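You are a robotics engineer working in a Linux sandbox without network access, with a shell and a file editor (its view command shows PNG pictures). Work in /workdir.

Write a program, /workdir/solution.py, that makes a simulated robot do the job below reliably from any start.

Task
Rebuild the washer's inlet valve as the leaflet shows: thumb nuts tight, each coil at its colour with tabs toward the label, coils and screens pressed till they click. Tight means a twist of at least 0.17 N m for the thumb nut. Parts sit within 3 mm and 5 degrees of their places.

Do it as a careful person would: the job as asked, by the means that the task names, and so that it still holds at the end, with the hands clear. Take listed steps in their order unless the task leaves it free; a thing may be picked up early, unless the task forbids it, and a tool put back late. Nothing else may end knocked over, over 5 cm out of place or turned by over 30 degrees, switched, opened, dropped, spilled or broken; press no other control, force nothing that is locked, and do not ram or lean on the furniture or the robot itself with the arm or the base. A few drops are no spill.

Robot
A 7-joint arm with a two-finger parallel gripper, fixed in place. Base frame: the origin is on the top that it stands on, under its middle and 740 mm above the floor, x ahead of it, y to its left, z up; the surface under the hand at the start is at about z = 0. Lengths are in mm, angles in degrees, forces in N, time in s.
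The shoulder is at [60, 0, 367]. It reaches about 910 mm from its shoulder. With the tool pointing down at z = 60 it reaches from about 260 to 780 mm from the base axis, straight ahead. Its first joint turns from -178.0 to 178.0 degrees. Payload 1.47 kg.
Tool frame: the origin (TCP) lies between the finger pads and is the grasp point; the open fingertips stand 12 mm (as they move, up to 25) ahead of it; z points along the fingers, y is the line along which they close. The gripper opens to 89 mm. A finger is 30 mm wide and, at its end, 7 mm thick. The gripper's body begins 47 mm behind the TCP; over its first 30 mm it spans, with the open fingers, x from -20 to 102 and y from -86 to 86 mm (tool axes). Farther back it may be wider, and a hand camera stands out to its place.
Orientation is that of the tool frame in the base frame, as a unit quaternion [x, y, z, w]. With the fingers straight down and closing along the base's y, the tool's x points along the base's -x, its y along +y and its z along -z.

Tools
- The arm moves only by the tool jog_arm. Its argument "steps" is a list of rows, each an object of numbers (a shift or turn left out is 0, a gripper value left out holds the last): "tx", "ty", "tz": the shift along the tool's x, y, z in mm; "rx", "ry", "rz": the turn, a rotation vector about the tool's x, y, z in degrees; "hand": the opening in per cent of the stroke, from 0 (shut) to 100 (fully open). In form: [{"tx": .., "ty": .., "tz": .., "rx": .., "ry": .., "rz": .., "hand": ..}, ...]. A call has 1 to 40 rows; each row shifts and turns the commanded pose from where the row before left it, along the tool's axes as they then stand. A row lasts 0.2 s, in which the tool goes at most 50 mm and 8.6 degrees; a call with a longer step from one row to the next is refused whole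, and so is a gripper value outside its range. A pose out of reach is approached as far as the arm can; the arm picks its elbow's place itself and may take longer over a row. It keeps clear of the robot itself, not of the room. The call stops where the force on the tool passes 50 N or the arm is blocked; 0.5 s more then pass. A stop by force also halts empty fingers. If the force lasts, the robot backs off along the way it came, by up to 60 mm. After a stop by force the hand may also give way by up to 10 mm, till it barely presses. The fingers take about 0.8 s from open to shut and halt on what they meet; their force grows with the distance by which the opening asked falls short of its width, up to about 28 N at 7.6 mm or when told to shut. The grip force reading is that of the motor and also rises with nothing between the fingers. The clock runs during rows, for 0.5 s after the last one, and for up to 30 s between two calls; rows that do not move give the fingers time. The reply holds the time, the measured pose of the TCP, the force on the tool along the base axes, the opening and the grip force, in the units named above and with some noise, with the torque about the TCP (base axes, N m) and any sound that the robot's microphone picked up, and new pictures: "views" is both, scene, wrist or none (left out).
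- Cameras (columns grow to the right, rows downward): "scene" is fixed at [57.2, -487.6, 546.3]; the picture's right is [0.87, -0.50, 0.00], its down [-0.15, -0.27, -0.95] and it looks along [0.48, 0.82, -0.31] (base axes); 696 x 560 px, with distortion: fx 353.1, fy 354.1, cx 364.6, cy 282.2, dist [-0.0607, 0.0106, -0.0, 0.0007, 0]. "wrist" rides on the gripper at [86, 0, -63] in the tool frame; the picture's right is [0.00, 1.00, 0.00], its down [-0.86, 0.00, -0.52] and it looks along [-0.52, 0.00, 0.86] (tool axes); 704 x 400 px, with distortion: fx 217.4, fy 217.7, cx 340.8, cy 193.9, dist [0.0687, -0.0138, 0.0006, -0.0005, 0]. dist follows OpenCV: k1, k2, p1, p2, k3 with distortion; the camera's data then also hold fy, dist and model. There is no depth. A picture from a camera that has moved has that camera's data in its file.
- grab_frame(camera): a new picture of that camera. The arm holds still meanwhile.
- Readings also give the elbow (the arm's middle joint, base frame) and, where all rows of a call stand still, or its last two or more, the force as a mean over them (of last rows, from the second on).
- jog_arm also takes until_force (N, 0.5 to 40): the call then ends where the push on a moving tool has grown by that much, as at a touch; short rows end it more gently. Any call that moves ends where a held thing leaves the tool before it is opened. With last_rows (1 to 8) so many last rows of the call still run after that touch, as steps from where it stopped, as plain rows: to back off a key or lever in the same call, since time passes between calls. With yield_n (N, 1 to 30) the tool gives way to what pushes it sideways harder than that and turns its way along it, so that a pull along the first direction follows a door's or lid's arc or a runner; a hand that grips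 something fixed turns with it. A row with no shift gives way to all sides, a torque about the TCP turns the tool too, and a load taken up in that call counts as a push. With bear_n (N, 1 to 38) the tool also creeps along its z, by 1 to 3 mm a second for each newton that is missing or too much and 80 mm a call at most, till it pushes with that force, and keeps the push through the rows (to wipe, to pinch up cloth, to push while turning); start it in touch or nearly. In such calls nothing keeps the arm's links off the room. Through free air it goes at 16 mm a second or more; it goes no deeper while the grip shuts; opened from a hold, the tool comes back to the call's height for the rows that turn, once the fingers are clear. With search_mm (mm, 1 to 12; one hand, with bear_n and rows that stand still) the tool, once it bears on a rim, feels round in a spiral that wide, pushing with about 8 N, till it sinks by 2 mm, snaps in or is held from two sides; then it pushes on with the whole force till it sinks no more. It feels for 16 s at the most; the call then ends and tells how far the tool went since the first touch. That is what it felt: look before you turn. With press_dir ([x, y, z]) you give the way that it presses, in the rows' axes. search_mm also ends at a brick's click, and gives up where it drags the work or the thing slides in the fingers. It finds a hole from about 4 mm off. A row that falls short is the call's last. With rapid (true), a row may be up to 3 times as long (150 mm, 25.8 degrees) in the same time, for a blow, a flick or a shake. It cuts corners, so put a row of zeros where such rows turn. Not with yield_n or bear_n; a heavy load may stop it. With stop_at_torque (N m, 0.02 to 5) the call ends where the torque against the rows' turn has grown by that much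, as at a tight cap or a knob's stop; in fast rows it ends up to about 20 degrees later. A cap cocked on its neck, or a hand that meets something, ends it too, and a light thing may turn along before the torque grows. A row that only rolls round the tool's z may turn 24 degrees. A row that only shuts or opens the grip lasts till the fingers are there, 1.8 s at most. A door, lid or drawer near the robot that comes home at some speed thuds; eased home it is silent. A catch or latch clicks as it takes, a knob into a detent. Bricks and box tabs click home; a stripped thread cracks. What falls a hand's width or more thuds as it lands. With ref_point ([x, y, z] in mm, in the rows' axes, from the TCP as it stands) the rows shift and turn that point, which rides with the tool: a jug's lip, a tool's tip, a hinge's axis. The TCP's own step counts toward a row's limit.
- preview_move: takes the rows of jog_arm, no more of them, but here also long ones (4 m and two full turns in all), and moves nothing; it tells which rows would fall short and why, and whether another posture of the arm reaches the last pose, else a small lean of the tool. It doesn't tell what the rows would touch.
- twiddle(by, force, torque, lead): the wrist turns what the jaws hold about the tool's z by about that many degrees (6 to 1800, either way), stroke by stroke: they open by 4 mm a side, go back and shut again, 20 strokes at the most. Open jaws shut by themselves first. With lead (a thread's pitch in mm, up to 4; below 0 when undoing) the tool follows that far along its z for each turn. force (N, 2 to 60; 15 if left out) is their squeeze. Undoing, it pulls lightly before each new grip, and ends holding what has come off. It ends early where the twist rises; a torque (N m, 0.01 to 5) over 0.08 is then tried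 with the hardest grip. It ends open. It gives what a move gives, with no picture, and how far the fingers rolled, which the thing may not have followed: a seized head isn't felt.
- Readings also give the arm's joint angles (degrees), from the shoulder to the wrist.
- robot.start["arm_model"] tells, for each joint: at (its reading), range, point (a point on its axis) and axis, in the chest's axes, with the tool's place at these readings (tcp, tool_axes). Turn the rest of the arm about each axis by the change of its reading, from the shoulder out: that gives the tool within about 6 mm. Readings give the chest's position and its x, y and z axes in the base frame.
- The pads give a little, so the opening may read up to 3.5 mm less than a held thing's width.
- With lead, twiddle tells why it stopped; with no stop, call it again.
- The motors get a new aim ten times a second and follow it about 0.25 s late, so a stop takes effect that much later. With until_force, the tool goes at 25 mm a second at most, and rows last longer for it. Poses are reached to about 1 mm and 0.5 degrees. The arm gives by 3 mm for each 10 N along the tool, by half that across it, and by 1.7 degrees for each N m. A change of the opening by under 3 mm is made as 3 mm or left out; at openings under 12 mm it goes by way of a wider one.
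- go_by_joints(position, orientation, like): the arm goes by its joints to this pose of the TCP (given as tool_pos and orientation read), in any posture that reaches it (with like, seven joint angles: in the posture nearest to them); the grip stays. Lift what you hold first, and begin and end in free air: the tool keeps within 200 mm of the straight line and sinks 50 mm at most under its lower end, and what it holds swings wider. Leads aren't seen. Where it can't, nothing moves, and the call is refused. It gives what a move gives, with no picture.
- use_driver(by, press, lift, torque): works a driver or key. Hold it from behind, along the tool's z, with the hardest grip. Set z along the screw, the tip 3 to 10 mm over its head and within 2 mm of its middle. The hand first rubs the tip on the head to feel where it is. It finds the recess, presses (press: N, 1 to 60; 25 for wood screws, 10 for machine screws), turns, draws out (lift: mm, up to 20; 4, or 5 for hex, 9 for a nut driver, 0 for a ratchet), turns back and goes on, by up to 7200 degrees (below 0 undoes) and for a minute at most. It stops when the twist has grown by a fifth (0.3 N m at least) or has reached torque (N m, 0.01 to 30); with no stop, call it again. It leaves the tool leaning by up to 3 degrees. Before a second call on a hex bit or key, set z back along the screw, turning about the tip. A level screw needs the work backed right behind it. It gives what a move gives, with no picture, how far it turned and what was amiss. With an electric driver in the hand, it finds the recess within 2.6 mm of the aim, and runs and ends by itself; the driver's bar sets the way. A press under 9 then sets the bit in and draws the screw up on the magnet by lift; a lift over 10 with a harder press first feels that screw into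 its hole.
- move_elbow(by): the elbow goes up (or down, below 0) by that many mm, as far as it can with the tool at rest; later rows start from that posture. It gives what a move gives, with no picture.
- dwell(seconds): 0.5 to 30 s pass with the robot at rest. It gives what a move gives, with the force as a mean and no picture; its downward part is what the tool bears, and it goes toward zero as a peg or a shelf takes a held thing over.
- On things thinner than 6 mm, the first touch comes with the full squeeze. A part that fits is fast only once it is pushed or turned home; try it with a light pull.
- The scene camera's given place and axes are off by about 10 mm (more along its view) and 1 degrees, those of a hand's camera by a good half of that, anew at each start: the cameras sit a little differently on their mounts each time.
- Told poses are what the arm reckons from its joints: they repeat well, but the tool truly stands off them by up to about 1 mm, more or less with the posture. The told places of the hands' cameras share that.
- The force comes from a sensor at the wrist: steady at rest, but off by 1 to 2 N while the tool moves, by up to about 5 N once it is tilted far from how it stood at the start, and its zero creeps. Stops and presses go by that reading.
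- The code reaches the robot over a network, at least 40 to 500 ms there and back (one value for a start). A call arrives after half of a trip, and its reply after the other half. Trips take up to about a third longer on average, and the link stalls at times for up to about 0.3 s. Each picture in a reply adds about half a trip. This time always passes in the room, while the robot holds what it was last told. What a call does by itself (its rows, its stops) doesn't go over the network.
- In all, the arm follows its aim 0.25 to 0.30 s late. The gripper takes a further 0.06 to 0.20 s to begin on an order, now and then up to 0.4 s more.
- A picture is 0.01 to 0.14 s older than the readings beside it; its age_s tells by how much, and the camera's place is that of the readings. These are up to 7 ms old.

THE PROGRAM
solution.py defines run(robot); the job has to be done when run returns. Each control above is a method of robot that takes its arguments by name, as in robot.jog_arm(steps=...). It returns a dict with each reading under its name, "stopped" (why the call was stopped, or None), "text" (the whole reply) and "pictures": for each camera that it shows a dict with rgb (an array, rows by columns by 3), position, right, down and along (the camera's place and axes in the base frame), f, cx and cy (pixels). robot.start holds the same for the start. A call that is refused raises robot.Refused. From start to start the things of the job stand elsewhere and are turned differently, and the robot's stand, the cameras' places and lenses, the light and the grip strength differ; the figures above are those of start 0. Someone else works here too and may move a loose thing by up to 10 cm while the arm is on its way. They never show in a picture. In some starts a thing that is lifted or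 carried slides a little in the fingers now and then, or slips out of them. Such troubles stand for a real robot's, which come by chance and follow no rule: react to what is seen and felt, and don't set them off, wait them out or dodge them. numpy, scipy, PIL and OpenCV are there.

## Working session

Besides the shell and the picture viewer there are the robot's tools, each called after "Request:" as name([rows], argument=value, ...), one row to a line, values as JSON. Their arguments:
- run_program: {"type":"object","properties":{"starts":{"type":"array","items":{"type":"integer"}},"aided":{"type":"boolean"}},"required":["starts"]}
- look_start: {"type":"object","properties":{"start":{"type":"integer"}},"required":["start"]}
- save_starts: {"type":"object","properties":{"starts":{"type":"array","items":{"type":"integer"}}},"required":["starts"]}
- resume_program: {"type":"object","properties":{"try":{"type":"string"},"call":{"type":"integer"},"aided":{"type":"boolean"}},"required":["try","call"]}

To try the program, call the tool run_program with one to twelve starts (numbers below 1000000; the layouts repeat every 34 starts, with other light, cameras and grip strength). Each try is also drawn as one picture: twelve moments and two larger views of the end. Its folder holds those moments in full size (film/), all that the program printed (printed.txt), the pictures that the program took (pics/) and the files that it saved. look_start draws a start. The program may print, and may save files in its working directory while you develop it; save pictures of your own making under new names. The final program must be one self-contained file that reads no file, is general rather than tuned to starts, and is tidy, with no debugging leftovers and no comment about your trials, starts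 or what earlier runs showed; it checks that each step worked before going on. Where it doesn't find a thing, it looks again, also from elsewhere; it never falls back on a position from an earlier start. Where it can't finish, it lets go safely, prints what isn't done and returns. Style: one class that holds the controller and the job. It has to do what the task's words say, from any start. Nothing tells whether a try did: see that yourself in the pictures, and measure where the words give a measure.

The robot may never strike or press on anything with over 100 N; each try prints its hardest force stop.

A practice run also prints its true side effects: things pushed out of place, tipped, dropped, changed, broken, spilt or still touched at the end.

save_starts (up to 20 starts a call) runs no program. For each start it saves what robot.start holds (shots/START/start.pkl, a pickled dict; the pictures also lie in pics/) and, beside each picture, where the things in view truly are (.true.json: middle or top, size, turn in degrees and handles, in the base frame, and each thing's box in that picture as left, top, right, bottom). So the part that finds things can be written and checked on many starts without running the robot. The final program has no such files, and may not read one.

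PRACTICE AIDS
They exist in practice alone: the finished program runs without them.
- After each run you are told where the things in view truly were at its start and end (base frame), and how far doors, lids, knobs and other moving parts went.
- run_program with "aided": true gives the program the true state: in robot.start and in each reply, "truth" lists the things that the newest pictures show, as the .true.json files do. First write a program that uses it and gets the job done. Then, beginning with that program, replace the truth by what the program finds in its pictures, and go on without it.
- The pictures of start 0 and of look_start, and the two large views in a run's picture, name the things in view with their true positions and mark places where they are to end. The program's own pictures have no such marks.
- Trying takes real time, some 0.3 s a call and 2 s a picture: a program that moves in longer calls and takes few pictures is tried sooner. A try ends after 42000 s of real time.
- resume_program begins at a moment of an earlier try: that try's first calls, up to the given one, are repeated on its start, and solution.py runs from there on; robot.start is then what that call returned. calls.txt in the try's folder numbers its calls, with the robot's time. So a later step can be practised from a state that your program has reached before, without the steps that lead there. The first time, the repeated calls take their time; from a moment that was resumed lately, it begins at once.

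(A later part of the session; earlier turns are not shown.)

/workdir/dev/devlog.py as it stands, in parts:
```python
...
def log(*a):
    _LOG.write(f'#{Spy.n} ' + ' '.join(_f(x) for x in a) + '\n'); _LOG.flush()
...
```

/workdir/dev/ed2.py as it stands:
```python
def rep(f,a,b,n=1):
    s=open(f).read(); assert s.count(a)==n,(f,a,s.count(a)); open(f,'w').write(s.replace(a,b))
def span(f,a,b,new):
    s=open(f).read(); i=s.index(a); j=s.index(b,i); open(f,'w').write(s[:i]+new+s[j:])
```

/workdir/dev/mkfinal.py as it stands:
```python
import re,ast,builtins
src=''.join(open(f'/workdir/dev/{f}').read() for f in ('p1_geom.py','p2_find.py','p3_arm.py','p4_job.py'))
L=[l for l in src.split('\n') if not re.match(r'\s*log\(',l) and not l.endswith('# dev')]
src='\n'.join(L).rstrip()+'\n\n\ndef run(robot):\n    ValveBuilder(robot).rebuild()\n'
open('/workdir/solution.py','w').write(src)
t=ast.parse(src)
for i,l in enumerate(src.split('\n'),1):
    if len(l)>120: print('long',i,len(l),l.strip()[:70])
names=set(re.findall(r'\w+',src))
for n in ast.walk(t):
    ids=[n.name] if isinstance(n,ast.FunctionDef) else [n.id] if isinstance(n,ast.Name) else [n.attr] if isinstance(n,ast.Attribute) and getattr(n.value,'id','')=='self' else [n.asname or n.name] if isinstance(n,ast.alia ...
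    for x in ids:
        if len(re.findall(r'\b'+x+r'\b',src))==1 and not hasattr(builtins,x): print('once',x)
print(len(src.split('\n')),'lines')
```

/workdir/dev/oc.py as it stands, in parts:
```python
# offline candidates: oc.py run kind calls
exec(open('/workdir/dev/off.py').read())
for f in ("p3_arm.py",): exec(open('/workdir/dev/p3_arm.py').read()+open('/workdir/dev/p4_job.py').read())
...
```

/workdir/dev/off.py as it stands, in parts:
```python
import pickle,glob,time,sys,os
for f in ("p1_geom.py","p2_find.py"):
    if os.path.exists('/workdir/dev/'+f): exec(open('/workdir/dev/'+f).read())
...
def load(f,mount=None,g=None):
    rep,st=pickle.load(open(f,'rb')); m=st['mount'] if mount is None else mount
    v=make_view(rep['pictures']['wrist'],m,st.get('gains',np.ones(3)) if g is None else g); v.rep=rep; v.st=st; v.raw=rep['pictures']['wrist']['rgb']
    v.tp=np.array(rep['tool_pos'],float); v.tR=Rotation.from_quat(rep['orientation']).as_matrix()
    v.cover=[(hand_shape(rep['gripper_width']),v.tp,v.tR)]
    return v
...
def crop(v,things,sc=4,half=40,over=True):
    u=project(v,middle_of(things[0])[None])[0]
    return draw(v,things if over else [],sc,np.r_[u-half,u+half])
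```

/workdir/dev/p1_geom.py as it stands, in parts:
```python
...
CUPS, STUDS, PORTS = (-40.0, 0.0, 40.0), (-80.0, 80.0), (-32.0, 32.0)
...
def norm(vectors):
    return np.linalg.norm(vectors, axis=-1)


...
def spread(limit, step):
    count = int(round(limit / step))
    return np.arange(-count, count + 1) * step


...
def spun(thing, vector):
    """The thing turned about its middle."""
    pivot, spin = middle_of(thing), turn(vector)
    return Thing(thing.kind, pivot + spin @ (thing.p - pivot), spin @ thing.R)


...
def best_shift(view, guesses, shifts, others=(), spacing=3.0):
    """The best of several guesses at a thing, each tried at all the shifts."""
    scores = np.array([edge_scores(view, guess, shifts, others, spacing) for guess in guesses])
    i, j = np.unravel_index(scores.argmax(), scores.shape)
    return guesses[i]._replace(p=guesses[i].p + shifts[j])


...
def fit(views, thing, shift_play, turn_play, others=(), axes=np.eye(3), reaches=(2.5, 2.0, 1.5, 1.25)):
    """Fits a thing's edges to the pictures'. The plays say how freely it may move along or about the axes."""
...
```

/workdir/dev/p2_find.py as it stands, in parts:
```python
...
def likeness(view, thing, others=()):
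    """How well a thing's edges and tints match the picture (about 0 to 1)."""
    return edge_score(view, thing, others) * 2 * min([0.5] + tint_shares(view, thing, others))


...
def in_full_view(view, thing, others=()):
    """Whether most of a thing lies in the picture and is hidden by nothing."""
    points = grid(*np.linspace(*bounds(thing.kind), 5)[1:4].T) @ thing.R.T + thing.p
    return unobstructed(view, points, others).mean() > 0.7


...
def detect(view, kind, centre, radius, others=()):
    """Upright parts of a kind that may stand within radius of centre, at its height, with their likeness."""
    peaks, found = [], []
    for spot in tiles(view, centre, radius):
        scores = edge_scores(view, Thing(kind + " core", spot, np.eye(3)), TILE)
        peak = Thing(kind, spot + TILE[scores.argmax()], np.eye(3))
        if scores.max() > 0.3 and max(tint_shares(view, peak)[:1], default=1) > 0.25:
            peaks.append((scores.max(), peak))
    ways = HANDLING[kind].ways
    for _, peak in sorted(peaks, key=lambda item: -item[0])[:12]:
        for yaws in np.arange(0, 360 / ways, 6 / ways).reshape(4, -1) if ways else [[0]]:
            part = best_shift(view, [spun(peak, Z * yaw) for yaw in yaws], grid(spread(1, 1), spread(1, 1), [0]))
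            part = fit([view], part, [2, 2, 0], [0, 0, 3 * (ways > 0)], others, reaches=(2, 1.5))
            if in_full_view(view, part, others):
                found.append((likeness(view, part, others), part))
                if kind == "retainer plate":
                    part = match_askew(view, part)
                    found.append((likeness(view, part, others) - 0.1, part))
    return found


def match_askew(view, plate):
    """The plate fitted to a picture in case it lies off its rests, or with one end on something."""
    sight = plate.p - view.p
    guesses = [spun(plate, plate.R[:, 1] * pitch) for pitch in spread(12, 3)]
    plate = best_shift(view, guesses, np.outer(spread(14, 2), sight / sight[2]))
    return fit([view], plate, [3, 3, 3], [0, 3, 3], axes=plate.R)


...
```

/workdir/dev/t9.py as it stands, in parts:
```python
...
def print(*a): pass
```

```bash
cd /workdir/dev && cat > e43.py <<'EOF'
from ed2 import *
rep('p2_find.py', """            if in_full_view(view, part, others):
                found.append((likeness(view, part, others), part))
                if kind == "retainer plate":
                    part = match_askew(view, part)
                    found.append((likeness(view, part, others) - 0.1, part))
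    return found


def match_askew(view, plate):
    \"\"\"The plate fitted to a picture in case it lies off its rests, or with one end on something.\"\"\"
    sight = plate.p - view.p
    guesses = [spun(plate, plate.R[:, 1] * pitch) for pitch in spread(12, 3)]
    plate = best_shift(view, guesses, np.outer(spread(14, 2), sight / sight[2]))
    return fit([view], plate, [3, 3, 3], [0, 3, 3], axes=plate.R)
""", """            for pose, doubt in zip(plate_poses(view, part) if kind == "retainer plate" else [part], (0, 0.1)):
                if in_full_view(view, pose, others):
                    found.append((likeness(view, pose, others) - doubt, pose))
    return found


def plate_poses(view, guess):
    \"\"\"The plate, from a guess that may be a hole off: as it would lie on its rests, and off them or aslant.\"\"\"
    plate = best_shift(view, [guess], np.outer(CUPS, guess.R[:, 0]))
    sight = plate.p - view.p
    guesses = [spun(plate, plate.R[:, 1] * pitch) for pitch in spread(12, 3)]
    aslant = best_shift(view, guesses, np.outer(spread(14, 2), sight / sight[2]))
    return plate, fit([view], aslant, [3, 3, 3], [0, 3, 3], axes=aslant.R)
""")
EOF
python3 e43.py; grep -n match_askew *.py | grep -v "^e[0-9]" | cut -c1-80; cat off.py | head -30; cat > pl.py <<'EOF'
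exec(open('/workdir/dev/off.py').read())
import glob,re
for f in sorted(glob.glob('../runs/030*/log.txt')+glob.glob('../runs/023*/log.txt')):
    for l in open(f):
        m=re.match(r'#(\d+) sight ([\d.]+) <retainer plate \[(.*?)\]',l)
        if m:
            v=load(f.replace('log.txt',f'v{int(m.group(1)):04d}.pkl')); p=np.array(m.group(3).split(),float)
            s,t=max(detect(v,'retainer plate',p,0),key=lambda x:x[0])
            out=[]
            for d in (-40,40):
                s2,t2=max(detect(v,'retainer plate',t.p+d*t.R[:,0],0),key=lambda x:x[0],default=(0,t))
                out.append((round(s2,2),round(float(norm(t2.p-t.p)),1)))
            print(f.split('/')[2],m.group(1),m.group(2),round(s,2),(t.p-p).round(1),out)
EOF
python3 pl.py
```

```text
final_v1.py:531:                    part = match_askew(view, part)
final_v1.py:536:def match_askew(view, plate):
import pickle,glob,time,sys,os
for f in ("p1_geom.py","p2_find.py"):
    if os.path.exists('/workdir/dev/'+f): exec(open('/workdir/dev/'+f).read())
np.set_printoptions(precision=2,suppress=True,linewidth=170)
def load(f,mount=None,g=None):
    rep,st=pickle.load(open(f,'rb')); m=st['mount'] if mount is None else mount
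    v=make_view(rep['pictures']['wrist'],m,st.get('gains',np.ones(3)) if g is None else g); v.rep=rep; v.st=st; v.raw=rep['pictures']['wrist']['rgb']
    v.tp=np.array(rep['tool_pos'],float); v.tR=Rotation.from_quat(rep['orientation']).as_matrix()
    v.cover=[(hand_shape(rep['gripper_width']),v.tp,v.tR)]
    return v
def true_things(T):
    z0=[t for t in T if t['name']=='inlet valve body'][0]['foot_top_z'][0]; out=[]
    for t in T:
        k=t['name'].replace('inlet screen','screen')
        if k in SHAPES: out.append(Thing(k,np.r_[t['centre'][:2],z0+(13 if 'plate' in k else 5)],turn(Z*t['yaw'])))
    return out
def draw(v,things,sc=2,box=None):
    im=cv2.resize(np.ascontiguousarray(v.raw[:,:,::-1]),None,fx=sc,fy=sc,interpolation=cv2.INTER_CUBIC)
    for i,t in enumerate(things):
        for p in project(v,seen_edges(v,t)[0]): cv2.circle(im,tuple(np.round((p+.5)*sc-.5).astype(int)),0 if sc<3 else 1,[(255,0,255),(0,255,0),(255,255,0)][i%3],-1)
    if box is not None: x0,y0,x1,y1=(np.maximum(box,0)*sc).astype(int); im=im[y0:y1,x0:x1]
    return im
def tile(ims,cols,out):
    H=max(i.shape[0] for i in ims);W=max(i.shape[1] for i in ims); rows=(len(ims)+cols-1)//cols
    M=np.zeros((H*rows,W*cols,3),np.uint8)
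    for k,i in enumerate(ims): M[k//cols*H:k//cols*H+i.shape[0],k%cols*W:k%cols*W+i.shape[1]]=i
    cv2.imwrite(out,M)
S9=(1,2,3,5,6,11,12,30)
def run9(s):
    fs=sorted(glob.glob(f'/workdir/runs/009_start{s}/v*.pkl')); st=pickle.load(open(fs[-1],'rb'))[1]
023_start159 240 0.80 0.8 [ 0. -0. -0.] [(0.79, 0.1), (0.8, 0.1)]
023_start160 245 0.78 0.78 [-0.  -0.1 -0. ] [(0.75, 0.3), (0.73, 0.2)]
023_start161 258 0.83 0.84 [ 0.  -0.1 -0. ] [(0.83, 0.1), (0.83, 0.2)]
023_start163 244 0.81 0.81 [-0. -0. -0.] [(0.81, 0.2), (0.81, 0.1)]
023_start164 239 0.76 0.76 [-0.  0. -0.] [(0.76, 0.1), (0.76, 0.2)]
023_start165 255 0.82 0.82 [ 0.   0.1 -0. ] [(0.82, 0.2), (0.81, 0.4)]
023_start166 243 0.73 0.73 [-0.1 -0.  -0. ] [(0.73, 0.2), (0.73, 0.1)]
023_start167 237 0.80 0.8 [-0. -0.  0.] [(0.81, 0.1), (0.79, 0.1)]
023_start168 251 0.76 0.75 [-0.  0. -0.] [(0.75, 0.4), (0.73, 0.5)]
030_start214 281 0.73 0.73 [0.  0.1 0. ] [(0.73, 0.3), (0.73, 0.3)]
030_start215 242 0.84 0.84 [-0.  0.  0.] [(0.84, 0.1), (0.84, 0.1)]
030_start216 250 0.69 0.69 [-0. -0. -0.] [(0.67, 0.5), (0.67, 0.4)]
030_start217 246 0.76 0.76 [-0. -0. -0.] [(0.77, 0.4), (0.77, 0.4)]
030_start218 272 0.70 0.69 [-0.  -0.1 -0. ] [(0.69, 0.2), (0.69, 0.3)]
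030_start219 236 0.73 0.74 [ 0.2 -0.   0. ] [(0.74, 0.1), (0.76, 0.2)]
030_start220 242 0.79 0.79 [-0. -0. -0.] [(0.79, 0.4), (0.78, 0.5)]
030_start221 249 0.60 0.6 [ 0. -0.  0.] [(0.57, 0.6), (0.59, 0.3)]
030_start222 251 0.71 0.71 [-0.  0. -0.] [(0.75, 0.3), (0.77, 0.6)]
030_start223 265 0.82 0.82 [-0.  0. -0.] [(0.82, 0.1), (0.82, 0.1)]
030_start224 245 0.52 0.81 [-1.7 40.  -0. ] [(0.82, 0.1), (0.82, 0.3)]
030_start224 280 0.51 0.81 [-1.8 40.  -0. ] [(0.81, 0.0), (0.82, 0.2)]
030_start224 315 0.81 0.81 [-0.  0.  0.] [(0.8, 0.1), (0.81, 0.1)]
030_start225 246 0.77 0.74 [-0.1 -0.1 -0. ] [(0.73, 0.3), (0.73, 0.2)]
```

```bash
cd /workdir/dev && python3 mkfinal.py && cd .. && python3 -c "import solution" && grep -c "truth\|open(\|log(\|pickle" solution.py; cp solution.py dev/final_v2.py
```

```text
1437 lines
0
```

Request:
run_program(starts=[226,227,228,229,230,231,232,233,234,235,236,237], aided=false)

```text
start 226: the program ran to its end; ended at 2404 s after 1164 calls; force stops 0; side effects: none; picture: runs/031_start226/film.png
truly, at the start (base frame, mm): inlet valve body middle [546.0, -53.0, 24.0], turned 132.0 degrees; diaphragm middle [739.0, -253.0, 5.0], turned 136.0 degrees; guide tube middle [701.0, -293.0, 19.0], turned 136.0 degrees; diaphragm middle [699.0, -215.0, 5.0], turned 136.0 degrees; guide tube middle [661.0, -255.0, 19.0], turned 136.0 degrees; diaphragm middle [660.0, -177.0, 5.0], turned 136.0 degrees; guide tube middle [622.0, -217.0, 19.0], turned 136.0 degrees; retainer plate middle [272.0, 44.0, 11.0], turned 132.0 degrees; thumb nut middle [336.0, 55.0, 7.0], turned 132.0 degrees; thumb nut middle [289.0, 107.0, 7.0], turned 132.0 degrees; red coil middle [310.0, 166.0, 17.0], turned 132.0 degrees; yellow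 coil middle [397.0, 70.0, 17.0], turned 132.0 degrees; blue coil middle [354.0, 118.0, 17.0], turned 132.0 degrees; inlet screen middle [645.0, -315.0, 10.0], turned 136.0 degrees; inlet screen middle [601.0, -274.0, 10.0], turned 136.0 degrees; small red t-shirt middle [226.0, -167.0, 24.0], its own corners (two of the hem, then the upper outer ends) [[213.0, -198.0, 2.0], [235.0, -184.0, -5.0], [329.0, -185.0, -5.0], [136.0, -118.0, -5.0]], the middle of its top edge [245.0, -124.0, -5.0], 22% lying open
truly, at the end (base frame, mm): inlet valve body middle [546.0, -53.0, 24.0], turned 132.0 degrees; guide tube middle [524.0, -20.0, 58.0], turned 148.0 degrees; guide tube middle [551.0, -50.0, 58.0], turned 157.0 degrees; guide tube middle [577.0, -80.0, 58.0], turned 148.0 degrees; retainer plate middle [551.0, -50.0, 45.0], turned 132.0 degrees; thumb nut middle [603.0, -110.0, 51.0], turned 91.0 degrees; thumb nut middle [497.0, 10.0, 51.0], turned -133.0 degrees; red coil middle [577.0, -80.0, 68.0], turned 131.0 degrees; yellow coil middle [551.0, -50.0, 68.0], turned 132.0 degrees; blue coil middle [524.0, -20.0, 68.0], turned 132.0 degrees; inlet screen middle [490.0, -60.0, 47.0], turned 146.0 degrees; inlet screen middle [532.0, -108.0, 47.0], turned 153.0 degrees; coil tray middle [313.0, 81.0, 0.0], turned 132.0 degrees; diaphragm tray middle [666.0, -248.0, -2.0], turned 136.0 degrees; small red t-shirt middle [226.0, -167.0, 24.0], its own corners (two of the hem, then the upper outer ends) [[213.0, -198.0, 2.0], [235.0, -184.0, -5.0], [329.0, -185.0, -5.0], [136.0, -118.0, -5.0]], the middle of its top edge [245.0, -124.0, -5.0], 22% lying open
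Trouble: the thumb nut isn't in the fingers.
Trouble: the thumb nut isn't in the fingers.
Trouble: the thumb nut can't be taken up the right way round.
Trouble: the thumb nut isn't in the fingers.
Trouble: the thumb nut isn't where it was.
Trouble: the thumb nut isn't in the fingers.
Trouble: the thumb nut can't be taken up the right way round.
Trouble: the thumb nut can't be taken up the right way round.
Trouble: the thumb nut can't be taken up the right way round.

start 227: the program ran to its end; ended at 1253 s after 530 calls; force stops 0; side effects: none; picture: runs/031_start227/film.png
truly, at the start (base frame, mm): inlet valve body middle [379.0, -406.0, 27.0], turned 23.0 degrees; diaphragm middle [371.0, -686.0, 8.0], turned 93.0 degrees; guide tube middle [316.0, -689.0, 21.0], turned 93.0 degrees; diaphragm middle [368.0, -631.0, 8.0], turned 93.0 degrees; guide tube middle [313.0, -634.0, 21.0], turned 93.0 degrees; diaphragm middle [365.0, -576.0, 8.0], turned 93.0 degrees; guide tube middle [310.0, -579.0, 21.0], turned 93.0 degrees; retainer plate middle [225.0, -140.0, 13.0], turned 87.0 degrees; thumb nut middle [278.0, -178.0, 10.0], turned 87.0 degrees; thumb nut middle [282.0, -108.0, 10.0], turned 87.0 degrees; red coil middle [339.0, -81.0, 19.0], turned 87.0 degrees; yellow coil middle [331.0, -211.0, 19.0], turned 87.0 degrees; blue coil middle [335.0, -146.0, 19.0], turned 87.0 degrees; inlet screen middle [260.0, -667.0, 13.0], turned 93.0 degrees; inlet screen middle [257.0, -607.0, 13.0], turned 93.0 degrees; coil tray middle [280.0, -143.0, 3.0], turned 87.0 degrees
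truly, at the end (base frame, mm): inlet valve body middle [379.0, -406.0, 27.0], turned 23.0 degrees; guide tube middle [418.0, -396.0, 60.0], turned 86.0 degrees; guide tube middle [381.0, -411.0, 60.0], turned 85.0 degrees; guide tube middle [344.0, -426.0, 60.0], turned 120.0 degrees; retainer plate middle [382.0, -410.0, 47.0], turned -158.0 degrees; thumb nut middle [307.0, -441.0, 54.0], turned 92.0 degrees; thumb nut middle [455.0, -380.0, 54.0], turned 93.0 degrees; red coil middle [344.0, -426.0, 70.0], turned 21.0 degrees; yellow coil middle [381.0, -411.0, 70.0], turned 21.0 degrees; blue coil middle [418.0, -396.0, 70.0], turned 22.0 degrees; inlet screen middle [390.0, -350.0, 50.0], turned 117.0 degrees; inlet screen middle [331.0, -375.0, 50.0], turned 118.0 degrees; diaphragm tray middle [313.0, -634.0, 1.0], turned 93.0 degrees; coil tray middle [280.0, -143.0, 3.0], turned 87.0 degrees; small red t-shirt middle [54.0, -274.0, 27.0], its own corners (two of the hem, then the upper outer ends) [[23.0, -287.0, 5.0], [49.0, -293.0, -3.0], [117.0, -357.0, -3.0], [21.0, -176.0, -2.0]], the middle of its top edge [97.0, -255.0, -2.0], 22% lying open
Trouble: the screen isn't where it was.

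start 228: the program ran to its end; ended at 1312 s after 540 calls; force stops 0; side effects: none; picture: runs/031_start228/film.png
truly, at the start (base frame, mm): inlet valve body middle [472.0, 218.0, 25.0], turned 95.0 degrees; diaphragm middle [191.0, 211.0, 6.0], turned -3.0 degrees; guide tube middle [194.0, 266.0, 20.0], turned -3.0 degrees; diaphragm middle [246.0, 208.0, 6.0], turned -3.0 degrees; guide tube middle [249.0, 263.0, 20.0], turned -3.0 degrees; diaphragm middle [301.0, 205.0, 6.0], turned -3.0 degrees; guide tube middle [304.0, 260.0, 20.0], turned -3.0 degrees; retainer plate middle [730.0, 288.0, 12.0], turned 1.0 degrees; thumb nut middle [697.0, 232.0, 8.0], turned 1.0 degrees; thumb nut middle [767.0, 234.0, 8.0], turned 1.0 degrees; red coil middle [798.0, 179.0, 18.0], turned 1.0 degrees; yellow coil middle [668.0, 176.0, 18.0], turned 1.0 degrees; blue coil middle [733.0, 178.0, 18.0], turned 1.0 degrees; inlet screen middle [222.0, 320.0, 11.0], turned -3.0 degrees; inlet screen middle [282.0, 316.0, 11.0], turned -3.0 degrees; diaphragm tray middle [249.0, 263.0, -1.0], turned -3.0 degrees
truly, at the end (base frame, mm): inlet valve body middle [472.0, 218.0, 25.0], turned 95.0 degrees; guide tube middle [474.0, 258.0, 59.0], turned -59.0 degrees; guide tube middle [478.0, 218.0, 59.0], turned -59.0 degrees; guide tube middle [481.0, 178.0, 59.0], turned -26.0 degrees; retainer plate middle [477.0, 217.0, 46.0], turned 95.0 degrees; thumb nut middle [470.0, 298.0, 52.0], turned 22.0 degrees; thumb nut middle [484.0, 139.0, 52.0], turned 13.0 degrees; red coil middle [481.0, 178.0, 69.0], turned 95.0 degrees; yellow coil middle [478.0, 218.0, 69.0], turned 95.0 degrees; blue coil middle [474.0, 258.0, 69.0], turned 95.0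 degrees; inlet screen middle [422.0, 246.0, 48.0], turned -41.0 degrees; inlet screen middle [428.0, 182.0, 48.0], turned -28.0 degrees; diaphragm tray middle [249.0, 263.0, -1.0], turned -3.0 degrees; small red t-shirt middle [635.0, 482.0, 25.0], its own corners (two of the hem, then the upper outer ends) [[625.0, 515.0, 3.0], [617.0, 490.0, -4.0], [546.0, 429.0, -4.0], [736.0, 504.0, -4.0]], the middle of its top edge [649.0, 438.0, -4.0], 22% lying open; coil tray middle [732.0, 233.0, 1.0], turned 1.0 degrees; inlet valve leaflet middle [219.0, 545.0, 127.0], turned -5.0 degrees

start 229: the program ran to its end; ended at 1268 s after 567 calls; force stops 0; side effects: none; picture: runs/031_start229/film.png
truly, at the start (base frame, mm): inlet valve body middle [517.0, 92.0, 25.0], turned -8.0 degrees; diaphragm middle [231.0, 131.0, 6.0], turned -11.0 degrees; guide tube middle [242.0, 185.0, 20.0], turned -11.0 degrees; diaphragm middle [285.0, 121.0, 6.0], turned -11.0 degrees; guide tube middle [296.0, 175.0, 20.0], turned -11.0 degrees; diaphragm middle [339.0, 110.0, 6.0], turned -11.0 degrees; guide tube middle [349.0, 164.0, 20.0], turned -11.0 degrees; retainer plate middle [784.0, 141.0, 12.0], turned -11.0 degrees; thumb nut middle [739.0, 93.0, 8.0], turned -11.0 degrees; thumb nut middle [808.0, 80.0, 8.0], turned -11.0 degrees; red coil middle [826.0, 20.0, 18.0], turned -11.0 degrees; yellow coil middle [699.0, 45.0, 18.0], turned -11.0 degrees; blue coil middle [763.0, 33.0, 18.0], turned -11.0 degrees; inlet screen middle [277.0, 234.0, 11.0], turned -11.0 degrees; inlet screen middle [336.0, 223.0, 11.0], turned -11.0 degrees; diaphragm tray middle [296.0, 175.0, -1.0], turned -11.0 degrees
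truly, at the end (base frame, mm): inlet valve body middle [516.0, 91.0, 25.0], turned -8.0 degrees; guide tube middle [556.0, 81.0, 59.0], turned -50.0 degrees; guide tube middle [517.0, 87.0, 59.0], turned -49.0 degrees; guide tube middle [477.0, 92.0, 59.0], turned -20.0 degrees; retainer plate middle [517.0, 86.0, 46.0], turned -8.0 degrees; thumb nut middle [595.0, 75.0, 52.0], turned -35.0 degrees; thumb nut middle [437.0, 98.0, 52.0], turned -10.0 degrees; red coil middle [477.0, 92.0, 69.0], turned -8.0 degrees; yellow coil middle [517.0, 87.0, 69.0], turned -8.0 degrees; blue coil middle [556.0, 81.0, 69.0], turned -8.0 degrees; inlet screen middle [555.0, 133.0, 48.0], turned -18.0 degrees; inlet screen middle [492.0, 142.0, 48.0], turned -20.0 degrees; coil tray middle [773.0, 87.0, 1.0], turned -11.0 degrees; small red t-shirt middle [709.0, 335.0, 25.0], its own corners (two of the hem, then the upper outer ends) [[704.0, 369.0, 3.0], [692.0, 345.0, -4.0], [613.0, 295.0, -4.0], [812.0, 342.0, -4.0]], the middle of its top edge [717.0, 289.0, -4.0], 22% lying open; diaphragm tray middle [296.0, 175.0, -1.0], turned -11.0 degrees; inlet valve leaflet middle [382.0, 401.0, 127.0], turned -15.0 degrees

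start 230: the program ran to its end; ended at 1231 s after 570 calls; force stops 0; side effects: none; picture: runs/031_start230/film.png
truly, at the start (base frame, mm): inlet valve body middle [548.0, -55.0, 22.0], turned -133.0 degrees; diaphragm middle [764.0, -247.0, 3.0], turned 136.0 degrees; guide tube middle [726.0, -286.0, 17.0], turned 136.0 degrees; diaphragm middle [725.0, -209.0, 3.0], turned 136.0 degrees; guide tube middle [686.0, -248.0, 17.0], turned 136.0 degrees; diaphragm middle [685.0, -170.0, 3.0], turned 136.0 degrees; guide tube middle [647.0, -210.0, 17.0], turned 136.0 degrees; retainer plate middle [294.0, 56.0, 9.0], turned 127.0 degrees; thumb nut middle [359.0, 61.0, 5.0], turned 127.0 degrees; thumb nut middle [317.0, 117.0, 5.0], turned 127.0 degrees; red coil middle [343.0, 174.0, 15.0], turned 127.0 degrees; yellow coil middle [421.0, 70.0, 15.0], turned 127.0 degrees; blue coil middle [382.0, 122.0, 15.0], turned 127.0 degrees; inlet screen middle [670.0, -309.0, 8.0], turned 136.0 degrees; inlet screen middle [627.0, -267.0, 8.0], turned 136.0 degrees; coil tray middle [338.0, 89.0, -2.0], turned 127.0 degrees
truly, at the end (base frame, mm): inlet valve body middle [548.0, -55.0, 22.0], turned -133.0 degrees; guide tube middle [517.0, -81.0, 56.0], turned 156.0 degrees; guide tube middle [545.0, -52.0, 56.0], turned 122.0 degrees; guide tube middle [572.0, -23.0, 56.0], turned 150.0 degrees; retainer plate middle [544.0, -52.0, 43.0], turned -133.0 degrees; thumb nut middle [599.0, 7.0, 49.0], turned 116.0 degrees; thumb nut middle [489.0, -109.0, 49.0], turned 102.0 degrees; red coil middle [572.0, -23.0, 66.0], turned -134.0 degrees; yellow coil middle [545.0, -52.0, 66.0], turned -134.0 degrees; blue coil middle [517.0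, -81.0, 66.0], turned -132.0 degrees; inlet screen middle [560.0, -110.0, 45.0], turned 156.0 degrees; inlet screen middle [604.0, -63.0, 45.0], turned 151.0 degrees; diaphragm tray middle [687.0, -248.0, -4.0], turned 136.0 degrees; coil tray middle [338.0, 89.0, -2.0], turned 127.0 degrees; small red t-shirt middle [252.0, -160.0, 22.0], its own corners (two of the hem, then the upper outer ends) [[238.0, -191.0, 0.0], [260.0, -177.0, -7.0], [354.0, -178.0, -7.0], [161.0, -110.0, -7.0]], the middle of its top edge [270.0, -117.0, -7.0], 22% lying open; inlet valve leaflet middle [557.0, -481.0, 124.0], turned 137.0 degrees
Trouble: the guide tube isn't where it was.

start 231: the program ran to its end; ended at 1270 s after 537 calls; force stops 0; side effects: none; picture: runs/031_start231/film.png
truly, at the start (base frame, mm): inlet valve body middle [354.0, 329.0, 30.0], turned -84.0 degrees; diaphragm middle [111.0, 265.0, 11.0], turned 15.0 degrees; guide tube middle [97.0, 318.0, 25.0], turned 15.0 degrees; diaphragm middle [165.0, 279.0, 11.0], turned 15.0 degrees; guide tube middle [151.0, 332.0, 25.0], turned 15.0 degrees; diaphragm middle [218.0, 293.0, 11.0], turned 15.0 degrees; guide tube middle [204.0, 346.0, 25.0], turned 15.0 degrees; retainer plate middle [605.0, 509.0, 17.0], turned 15.0 degrees; thumb nut middle [586.0, 447.0, 13.0], turned 15.0 degrees; thumb nut middle [653.0, 465.0, 13.0], turned 15.0 degrees; red coil middle [696.0, 419.0, 23.0], turned 15.0 degrees; yellow coil middle [571.0, 386.0, 23.0], turned 15.0 degrees; blue coil middle [634.0, 403.0, 23.0], turned 15.0 degrees; inlet screen middle [107.0, 378.0, 16.0], turned 15.0 degrees; inlet screen middle [166.0, 393.0, 16.0], turned 15.0 degrees
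truly, at the end (base frame, mm): inlet valve body middle [354.0, 329.0, 30.0], turned -84.0 degrees; guide tube middle [353.0, 289.0, 64.0], turned -8.0 degrees; guide tube middle [349.0, 329.0, 64.0], turned -39.0 degrees; guide tube middle [345.0, 369.0, 64.0], turned -7.0 degrees; retainer plate middle [349.0, 329.0, 51.0], turned 96.0 degrees; thumb nut middle [357.0, 248.0, 57.0], turned 26.0 degrees; thumb nut middle [340.0, 408.0, 57.0], turned 19.0 degrees; red coil middle [345.0, 369.0, 74.0], turned -83.0 degrees; yellow coil middle [349.0, 329.0, 74.0], turned -84.0 degrees; blue coil middle [353.0, 289.0, 74.0], turned -84.0 degrees; inlet screen middle [404.0, 302.0, 53.0], turned -40.0 degrees; inlet screen middle [397.0, 365.0, 53.0], turned -9.0 degrees; diaphragm tray middle [151.0, 332.0, 4.0], turned 15.0 degrees; coil tray middle [619.0, 456.0, 6.0], turned 15.0 degrees; small red t-shirt middle [451.0, 659.0, 30.0], its own corners (two of the hem, then the upper outer ends) [[432.0, 687.0, 8.0], [432.0, 660.0, 1.0], [382.0, 580.0, 1.0], [540.0, 711.0, 1.0]], the middle of its top edge [478.0, 621.0, 1.0], 22% lying open

start 232: the program ran to its end; ended at 1219 s after 517 calls; force stops 0; side effects: none; picture: runs/031_start232/film.png
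truly, at the start (base frame, mm): inlet valve body middle [399.0, -379.0, 21.0], turned 104.0 degrees; diaphragm middle [461.0, -668.0, 2.0], turned 99.0 degrees; guide tube middle [407.0, -676.0, 15.0], turned 99.0 degrees; diaphragm middle [453.0, -614.0, 2.0], turned 99.0 degrees; guide tube middle [399.0, -622.0, 15.0], turned 99.0 degrees; diaphragm middle [445.0, -559.0, 2.0], turned 99.0 degrees; guide tube middle [390.0, -568.0, 15.0], turned 99.0 degrees; retainer plate middle [261.0, -137.0, 7.0], turned 93.0 degrees; thumb nut middle [318.0, -169.0, 4.0], turned 93.0 degrees; thumb nut middle [314.0, -99.0, 4.0], turned 93.0 degrees; red coil middle [367.0, -66.0, 13.0], turned 93.0 degrees; yellow coil middle [375.0, -195.0, 13.0], turned 93.0 degrees; blue coil middle [371.0, -130.0, 13.0], turned 93.0 degrees; inlet screen middle [349.0, -660.0, 7.0], turned 99.0 degrees; inlet screen middle [340.0, -601.0, 7.0], turned 99.0 degrees; small red t-shirt middle [106.0, -289.0, 21.0], its own corners (two of the hem, then the upper outer ends) [[76.0, -305.0, -1.0], [102.0, -308.0, -8.0], [177.0, -365.0, -9.0], [64.0, -194.0, -8.0]], the middle of its top edge [146.0, -266.0, -8.0], 22% lying open
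truly, at the end (base frame, mm): inlet valve body middle [399.0, -379.0, 21.0], turned 104.0 degrees; guide tube middle [395.0, -340.0, 54.0], turned 113.0 degrees; guide tube middle [404.0, -378.0, 54.0], turned 114.0 degrees; guide tube middle [414.0, -417.0, 54.0], turned 114.0 degrees; retainer plate middle [403.0, -378.0, 41.0], turned 104.0 degrees; thumb nut middle [423.0, -456.0, 48.0], turned 58.0 degrees; thumb nut middle [385.0, -300.0, 48.0], turned 58.0 degrees; red coil middle [414.0, -417.0, 64.0], turned 104.0 degrees; yellow coil middle [404.0, -378.0, 64.0], turned 104.0 degrees; blue coil middle [395.0, -340.0, 64.0], turned 104.0 degrees; inlet screen middle [346.0, -359.0, 44.0], turned 112.0 degrees; inlet screen middle [361.0, -422.0, 44.0], turned 114.0 degrees; coil tray middle [316.0, -134.0, -3.0], turned 93.0 degrees; small red t-shirt middle [106.0, -289.0, 21.0], its own corners (two of the hem, then the upper outer ends) [[76.0, -305.0, -1.0], [102.0, -308.0, -8.0], [177.0, -365.0, -9.0], [64.0, -194.0, -8.0]], the middle of its top edge [146.0, -266.0, -8.0], 22% lying open; diaphragm tray middle [399.0, -622.0, -5.0], turned 99.0 degrees

start 233: the program ran to its end; ended at 701 s after 335 calls; force stops 0; side effects: none; picture: runs/031_start233/film.png
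truly, at the start (base frame, mm): inlet valve body middle [558.0, 27.0, 21.0], turned -19.0 degrees; diaphragm middle [815.0, -120.0, 2.0], turned 150.0 degrees; guide tube middle [788.0, -168.0, 15.0], turned 150.0 degrees; diaphragm middle [768.0, -93.0, 2.0], turned 150.0 degrees; guide tube middle [740.0, -140.0, 15.0], turned 150.0 degrees; diaphragm middle [720.0, -65.0, 2.0], turned 150.0 degrees; guide tube middle [693.0, -113.0, 15.0], turned 150.0 degrees; retainer plate middle [280.0, 60.0, 7.0], turned 147.0 degrees; thumb nut middle [339.0, 87.0, 4.0], turned 147.0 degrees; thumb nut middle [281.0, 125.0, 4.0], turned 147.0 degrees; red coil middle [286.0, 188.0, 13.0], turned 147.0 degrees; yellow coil middle [394.0, 117.0, 13.0], turned 147.0 degrees; blue coil middle [340.0, 152.0, 13.0], turned 147.0 degrees; inlet screen middle [738.0, -203.0, 7.0], turned 150.0 degrees; inlet screen middle [687.0, -173.0, 7.0], turned 150.0 degrees; coil tray middle [310.0, 106.0, -3.0], turned 147.0 degrees
truly, at the end (base frame, mm): inlet valve body middle [558.0, 27.0, 21.0], turned -19.0 degrees; guide tube middle [594.0, 8.0, 55.0], turned 163.0 degrees; guide tube middle [555.0, 21.0, 55.0], turned 162.0 degrees; guide tube middle [518.0, 34.0, 55.0], turned 162.0 degrees; retainer plate middle [555.0, 18.0, 52.0], turned 161.0 degrees; thumb nut middle [339.0, 87.0, 4.0], turned 147.0 degrees; thumb nut middle [281.0, 125.0, 4.0], turned 147.0 degrees; red coil middle [286.0, 188.0, 13.0], turned 147.0 degrees; yellow coil middle [394.0, 117.0, 13.0], turned 147.0 degrees; blue coil middle [340.0, 152.0, 13.0], turned 147.0 degrees; inlet screen middle [739.0, -203.0, 7.0], turned 150.0 degrees; inlet screen middle [687.0, -173.0, 7.0], turned 150.0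 degrees; inlet valve leaflet middle [721.0, -412.0, 123.0], turned 157.0 degrees; diaphragm tray middle [741.0, -140.0, -5.0], turned 150.0 degrees
Trouble: the retainer plate isn't in the fingers.
Trouble: the retainer plate isn't where it was.
Not done, as no retainer plate is to be found. Still to be fitted: retainer plate, thumb nut, thumb nut, screen, screen, red coil, yellow coil, blue coil.

start 234: the program ran to its end; ended at 1345 s after 554 calls; force stops 0; side effects: none; picture: runs/031_start234/film.png
truly, at the start (base frame, mm): inlet valve body middle [216.0, 496.0, 23.0], turned 114.0 degrees; diaphragm middle [86.0, 764.0, 4.0], turned -78.0 degrees; guide tube middle [140.0, 775.0, 18.0], turned -78.0 degrees; diaphragm middle [97.0, 710.0, 4.0], turned -78.0 degrees; guide tube middle [151.0, 721.0, 18.0], turned -78.0 degrees; diaphragm middle [108.0, 656.0, 4.0], turned -78.0 degrees; guide tube middle [162.0, 667.0, 18.0], turned -78.0 degrees; retainer plate middle [311.0, 252.0, 10.0], turned -82.0 degrees; thumb nut middle [252.0, 279.0, 6.0], turned -82.0 degrees; thumb nut middle [262.0, 209.0, 6.0], turned -82.0 degrees; red coil middle [212.0, 172.0, 16.0], turned -82.0 degrees; yellow coil middle [193.0, 300.0, 16.0], turned -82.0 degrees; blue coil middle [203.0, 236.0, 16.0], turned -82.0 degrees; inlet screen middle [199.0, 761.0, 9.0], turned -78.0 degrees; inlet screen middle [211.0, 702.0, 9.0], turned -78.0 degrees; diaphragm tray middle [151.0, 721.0, -3.0], turned -78.0 degrees
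truly, at the end (base frame, mm): inlet valve body middle [215.0, 496.0, 23.0], turned 114.0 degrees; guide tube middle [204.0, 535.0, 57.0], turned -56.0 degrees; guide tube middle [220.0, 498.0, 57.0], turned -84.0 degrees; guide tube middle [237.0, 462.0, 57.0], turned -85.0 degrees; retainer plate middle [220.0, 498.0, 44.0], turned -66.0 degrees; thumb nut middle [252.0, 424.0, 50.0], turned -49.0 degrees; thumb nut middle [188.0, 571.0, 50.0], turned -48.0 degrees; red coil middle [237.0, 462.0, 67.0], turned 113.0 degrees; yellow coil middle [220.0, 498.0, 67.0], turned 114.0 degrees; blue coil middle [204.0, 535.0, 67.0], turned 114.0 degrees; inlet screen middle [160.0, 506.0, 46.0], turned -84.0 degrees; inlet screen middle [185.0, 447.0, 46.0], turned -85.0 degrees; diaphragm tray middle [151.0, 721.0, -3.0], turned -78.0 degrees; small red t-shirt middle [461.0, 403.0, 23.0], its own corners (two of the hem, then the upper outer ends) [[489.0, 420.0, 1.0], [463.0, 422.0, -6.0], [386.0, 476.0, -6.0], [507.0, 311.0, -6.0]], the middle of its top edge [421.0, 378.0, -6.0], 22% lying open; coil tray middle [257.0, 244.0, -1.0], turned -82.0 degrees; inlet valve leaflet middle [393.0, 828.0, 125.0], turned -80.0 degrees
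Trouble: the blue coil isn't where it was.

start 235: the program ran to its end; ended at 1307 s after 604 calls; force stops 0; side effects: none; picture: runs/031_start235/film.png
truly, at the start (base frame, mm): inlet valve body middle [569.0, 10.0, 29.0], turned -139.0 degrees; diaphragm middle [800.0, -182.0, 10.0], turned 143.0 degrees; guide tube middle [767.0, -226.0, 24.0], turned 143.0 degrees; diaphragm middle [755.0, -149.0, 10.0], turned 143.0 degrees; guide tube middle [723.0, -193.0, 24.0], turned 143.0 degrees; diaphragm middle [711.0, -116.0, 10.0], turned 143.0 degrees; guide tube middle [679.0, -160.0, 24.0], turned 143.0 degrees; retainer plate middle [303.0, 70.0, 16.0], turned 139.0 degrees; thumb nut middle [365.0, 88.0, 12.0], turned 139.0 degrees; thumb nut middle [313.0, 134.0, 12.0], turned 139.0 degrees; red coil middle [326.0, 196.0, 22.0], turned 139.0 degrees; yellow coil middle [424.0, 110.0, 22.0], turned 139.0 degrees; blue coil middle [375.0, 153.0, 22.0], turned 139.0 degrees; inlet screen middle [714.0, -255.0, 15.0], turned 143.0 degrees; inlet screen middle [666.0, -219.0, 15.0], turned 143.0 degrees; coil tray middle [339.0, 111.0, 5.0], turned 139.0 degrees
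truly, at the end (base frame, mm): inlet valve body middle [569.0, 10.0, 29.0], turned -139.0 degrees; guide tube middle [537.0, -12.0, 63.0], turned 155.0 degrees; guide tube middle [566.0, 14.0, 63.0], turned -175.0 degrees; guide tube middle [597.0, 40.0, 63.0], turned 154.0 degrees; retainer plate middle [567.0, 13.0, 50.0], turned -139.0 degrees; thumb nut middle [627.0, 66.0, 56.0], turned 125.0 degrees; thumb nut middle [506.0, -38.0, 56.0], turned 97.0 degrees; red coil middle [597.0, 40.0, 73.0], turned -140.0 degrees; yellow coil middle [566.0, 14.0, 73.0], turned -139.0 degrees; blue coil middle [537.0, -12.0, 73.0], turned -138.0 degrees; inlet screen middle [576.0, -46.0, 52.0], turned 148.0 degrees; inlet screen middle [624.0, -4.0, 52.0], turned 154.0 degrees; coil tray middle [339.0, 111.0, 5.0], turned 139.0 degrees; diaphragm tray middle [723.0, -193.0, 3.0], turned 143.0 degrees; small red t-shirt middle [285.0, -152.0, 29.0], its own corners (two of the hem, then the upper outer ends) [[274.0, -184.0, 7.0], [295.0, -168.0, 0.0], [389.0, -160.0, 0.0], [190.0, -111.0, 0.0]], the middle of its top edge [299.0, -107.0, 0.0], 22% lying open; inlet valve leaflet middle [592.0, -409.0, 131.0], turned 140.0 degrees
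Trouble: the yellow coil isn't in the fingers.
Trouble: the yellow coil isn't where it was.

start 236: the program ran to its end; ended at 1255 s after 544 calls; force stops 1, the hardest at 50 N; side effects: none; picture: runs/031_start236/film.png
truly, at the start (base frame, mm): inlet valve body middle [463.0, 56.0, 25.0], turned 1.0 degrees; diaphragm middle [183.0, 76.0, 6.0], turned 0.0 degrees; guide tube middle [183.0, 131.0, 20.0], turned 0.0 degrees; diaphragm middle [238.0, 76.0, 6.0], turned 0.0 degrees; guide tube middle [238.0, 131.0, 20.0], turned 0.0 degrees; diaphragm middle [293.0, 76.0, 6.0], turned 0.0 degrees; guide tube middle [293.0, 131.0, 20.0], turned 0.0 degrees; retainer plate middle [756.0, 190.0, 12.0], turned -16.0 degrees; thumb nut middle [707.0, 147.0, 8.0], turned -16.0 degrees; thumb nut middle [775.0, 127.0, 8.0], turned -16.0 degrees; red coil middle [788.0, 66.0, 18.0], turned -16.0 degrees; yellow coil middle [663.0, 102.0, 18.0], turned -16.0 degrees; blue coil middle [726.0, 84.0, 18.0], turned -16.0 degrees; inlet screen middle [208.0, 186.0, 11.0], turned 0.0 degrees; inlet screen middle [268.0, 186.0, 11.0], turned 0.0 degrees; diaphragm tray middle [238.0, 131.0, -1.0], turned 0.0 degrees
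truly, at the end (base frame, mm): inlet valve body middle [463.0, 56.0, 25.0], turned 1.0 degrees; guide tube middle [503.0, 52.0, 59.0], turned -28.0 degrees; guide tube middle [463.0, 50.0, 59.0], turned -29.0 degrees; guide tube middle [424.0, 49.0, 59.0], turned -22.0 degrees; retainer plate middle [463.0, 51.0, 46.0], turned 1.0 degrees; thumb nut middle [383.0, 48.0, 52.0], turned -44.0 degrees; thumb nut middle [543.0, 53.0, 52.0], turned -36.0 degrees; red coil middle [424.0, 49.0, 69.0], turned 1.0 degrees; yellow coil middle [463.0, 50.0, 69.0], turned 2.0 degrees; blue coil middle [503.0, 52.0, 69.0], turned 2.0 degrees; inlet screen middle [494.0, 103.0, 48.0], turned -20.0 degrees; inlet screen middle [430.0, 102.0, 48.0], turned -27.0 degrees; coil tray middle [741.0, 137.0, 1.0], turned -16.0 degrees; diaphragm tray middle [238.0, 131.0, -1.0], turned 0.0 degrees; small red t-shirt middle [612.0, 370.0, 25.0], its own corners (two of the hem, then the upper outer ends) [[600.0, 402.0, 3.0], [593.0, 376.0, -4.0], [525.0, 312.0, -4.0], [711.0, 397.0, -4.0]], the middle of its top edge [628.0, 326.0, -4.0], 22% lying open; inlet valve leaflet middle [212.0, 362.0, 127.0], turned 6.0 degrees

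start 237: the program ran to its end; ended at 1152 s after 523 calls; force stops 0; side effects: none; picture: runs/031_start237/film.png
truly, at the start (base frame, mm): inlet valve body middle [488.0, 69.0, 22.0], turned 148.0 degrees; diaphragm middle [737.0, 226.0, 3.0], turned -146.0 degrees; guide tube middle [767.0, 180.0, 16.0], turned -146.0 degrees; diaphragm middle [691.0, 195.0, 3.0], turned -146.0 degrees; guide tube middle [722.0, 149.0, 16.0], turned -146.0 degrees; diaphragm middle [646.0, 164.0, 3.0], turned -146.0 degrees; guide tube middle [676.0, 118.0, 16.0], turned -146.0 degrees; retainer plate middle [367.0, -174.0, 8.0], turned -138.0 degrees; thumb nut middle [357.0, -110.0, 5.0], turned -138.0 degrees; thumb nut middle [304.0, -156.0, 5.0], turned -138.0 degrees; red coil middle [245.0, -136.0, 14.0], turned -138.0 degrees; yellow coil middle [342.0, -49.0, 14.0], turned -138.0 degrees; blue coil middle [294.0, -92.0, 14.0], turned -138.0 degrees; inlet screen middle [778.0, 121.0, 8.0], turned -146.0 degrees; inlet screen middle [728.0, 87.0, 8.0], turned -146.0 degrees; small red t-shirt middle [547.0, -258.0, 22.0], its own corners (two of the hem, then the upper outer ends) [[574.0, -278.0, 0.0], [565.0, -253.0, -7.0], [585.0, -162.0, -8.0], [479.0, -337.0, -7.0]], the middle of its top edge [508.0, -231.0, -7.0], 22% lying open
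truly, at the end (base frame, mm): inlet valve body middle [488.0, 69.0, 22.0], turned 148.0 degrees; guide tube middle [457.0, 95.0, 55.0], turned -147.0 degrees; guide tube middle [491.0, 74.0, 55.0], turned -149.0 degrees; guide tube middle [525.0, 53.0, 55.0], turned -148.0 degrees; retainer plate middle [490.0, 74.0, 42.0], turned 148.0 degrees; thumb nut middle [558.0, 31.0, 49.0], turned -129.0 degrees; thumb nut middle [422.0, 115.0, 49.0], turned -132.0 degrees; red coil middle [525.0, 53.0, 65.0], turned 148.0 degrees; yellow coil middle [491.0, 74.0, 65.0], turned 148.0 degrees; blue coil middle [457.0, 95.0, 65.0], turned 148.0 degrees; inlet screen middle [436.0, 46.0, 45.0], turned -153.0 degrees; inlet screen middle [490.0, 12.0, 45.0], turned -159.0 degrees; coil tray middle [330.0, -133.0, -2.0], turned -138.0 degrees; diaphragm tray middle [722.0, 149.0, -4.0], turned -146.0 degrees; small red t-shirt middle [547.0, -258.0, 22.0], its own corners (two of the hem, then the upper outer ends) [[574.0, -278.0, 0.0], [565.0, -253.0, -7.0], [585.0, -162.0, -8.0], [479.0, -337.0, -7.0]], the middle of its top edge [508.0, -231.0, -7.0], 22% lying open
```

```bash
cd /workdir; python3 -c "
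from PIL import Image
import glob
im=Image.new('RGB',(1408,800))
fs=sorted(glob.glob('runs/031_start233/pics/*wrist.png'),key=lambda f:int(f.split('/')[-1].split('_')[0]))
print([f.split('/')[-1][:3] for f in fs[-34:]])
for k,f in enumerate(['runs/031_start233/film.png','runs/031_start226/film.png']):
    a=Image.open(f); im.paste(a.crop((0,600,1280,1000)),(0,400*k))
im.save('dev/o.png')"; sed -n 235,275p runs/031_start233/calls.txt | cut -c1-120 | sed 's/ s jog_arm//' | tr '\n' ';'; cat runs/031_start236/printed.txt; grep -v "jog_arm$\|go_by_joints$\|preview_move$" runs/031_start236/calls.txt | head -20
```

```text
['266', '268', '274', '278', '280', '287', '289', '291', '298', '301', '310', '316', '320', '322', '326', '329', '333', '336', '338', '340', '342', '345', '348', '351', '355', '359', '361', '364', '366', '369', '372', '374', '377', '381']
235 412.3;236 413.3;237 414.7;238 417.8 s go_by_joints;239 418.8;240 426.4 s go_by_joints;241 427.4;242 437.6 s go_by_joints;243 438.6;244 440.0;245 440.2 s preview_move;246 441.7;247 442.7;248 445.2;249 446.2;250 447.9;251 448.9;252 450.1;253 451.5;254 454.1;255 455.8;256 457.8 s go_by_joints;257 459.2;258 460.1;259 461.9;260 462.8;261 464.1;262 468.7;263 469.6;264 471.0;265 473.0;266 475.5;267 476.9 s go_by_joints;268 478.0;269 479.0;270 485.9 s go_by_joints;271 487.1;272 487.3 s preview_move;273 488.9;274 489.9;275 492.7;300 602.4 s twiddle
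301 662.3 s twiddle
302 694.4 s twiddle
335 807.4 s twiddle
336 867.7 s twiddle
337 890.2 s twiddle
```

View /workdir/dev/o.png

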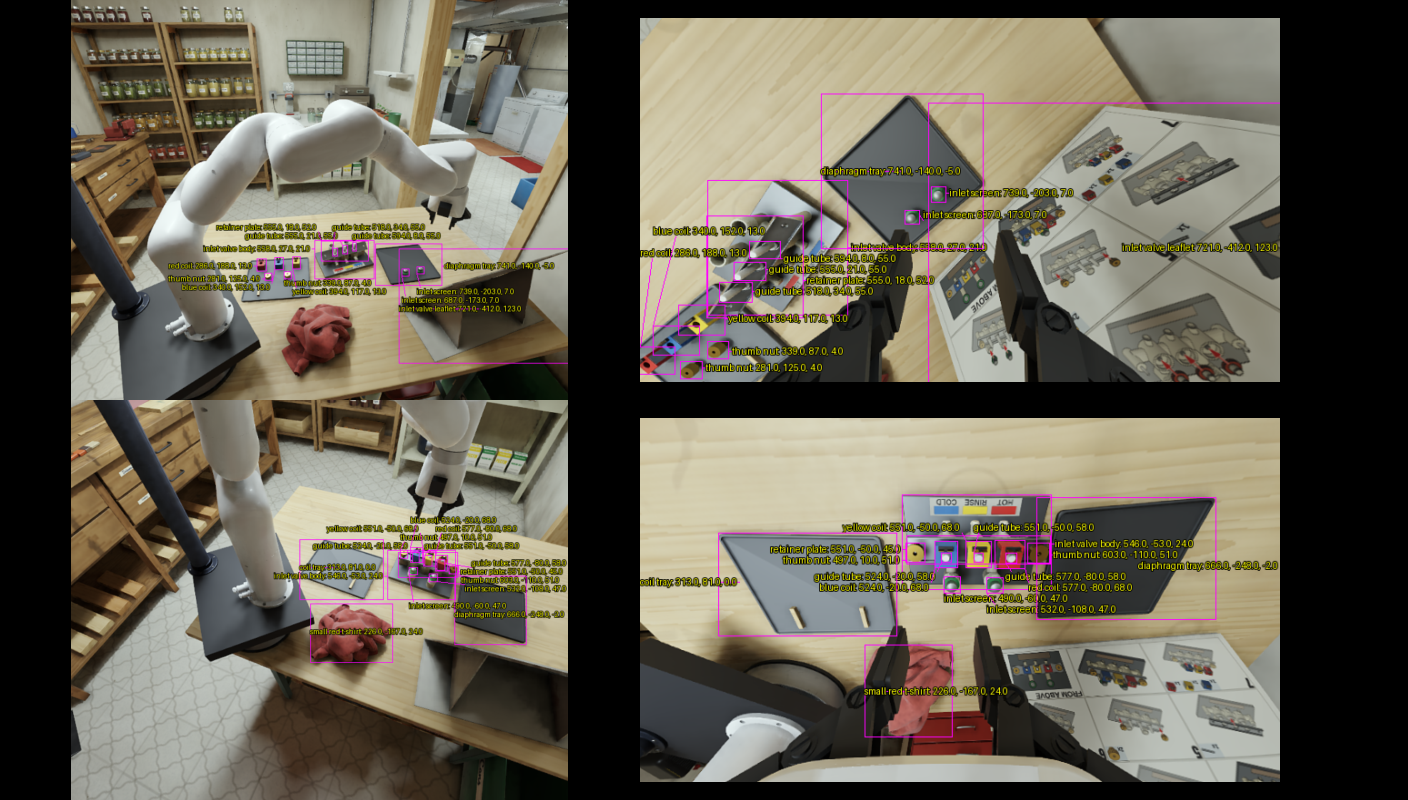

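```bash
cd /workdir; python3 -c "
from PIL import Image
im=Image.new('RGB',(1500,900))
for k,n in enumerate([298,301,310,316,320,322]):
    a=Image.open(f'runs/031_start233/pics/{n}_wrist.png').crop((190,70,490,340)).resize((500,450),Image.LANCZOS); im.paste(a,(500*(k%3),450*(k//3)))
im.save('dev/o.png')"; sed -n 255,290p runs/031_start233/calls.txt | cut -c1-120 | sed 's/ s jog_arm//' | tr '\n' ';'; cat runs/031_start233/pics/310_wrist.json | tr -d ' \n' | cut -c1-500
```

```text
255 455.8;256 457.8 s go_by_joints;257 459.2;258 460.1;259 461.9;260 462.8;261 464.1;262 468.7;263 469.6;264 471.0;265 473.0;266 475.5;267 476.9 s go_by_joints;268 478.0;269 479.0;270 485.9 s go_by_joints;271 487.1;272 487.3 s preview_move;273 488.9;274 489.9;275 492.7;276 495.4 s go_by_joints;277 496.4;278 497.4;279 504.2 s go_by_joints;280 505.2;281 512.3 s go_by_joints;282 513.3;283 514.2;284 522.4 s go_by_joints;285 523.4;286 524.4;287 530.9;288 532.3 s go_by_joints;289 533.5;290 534.5;{"position":[690.3,25.2,204.5],"right":[0.0426,-0.9991,-0.0052],"down":[-0.8545,-0.0392,0.518],"along":[-0.5177,-0.0176,-0.8554],"f":217.4,"cx":340.8,"cy":193.9,"fy":217.7,"dist":[0.0687,-0.0138,0.0006,-0.0005,0],"model":"radial","age_s":0.042}
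```

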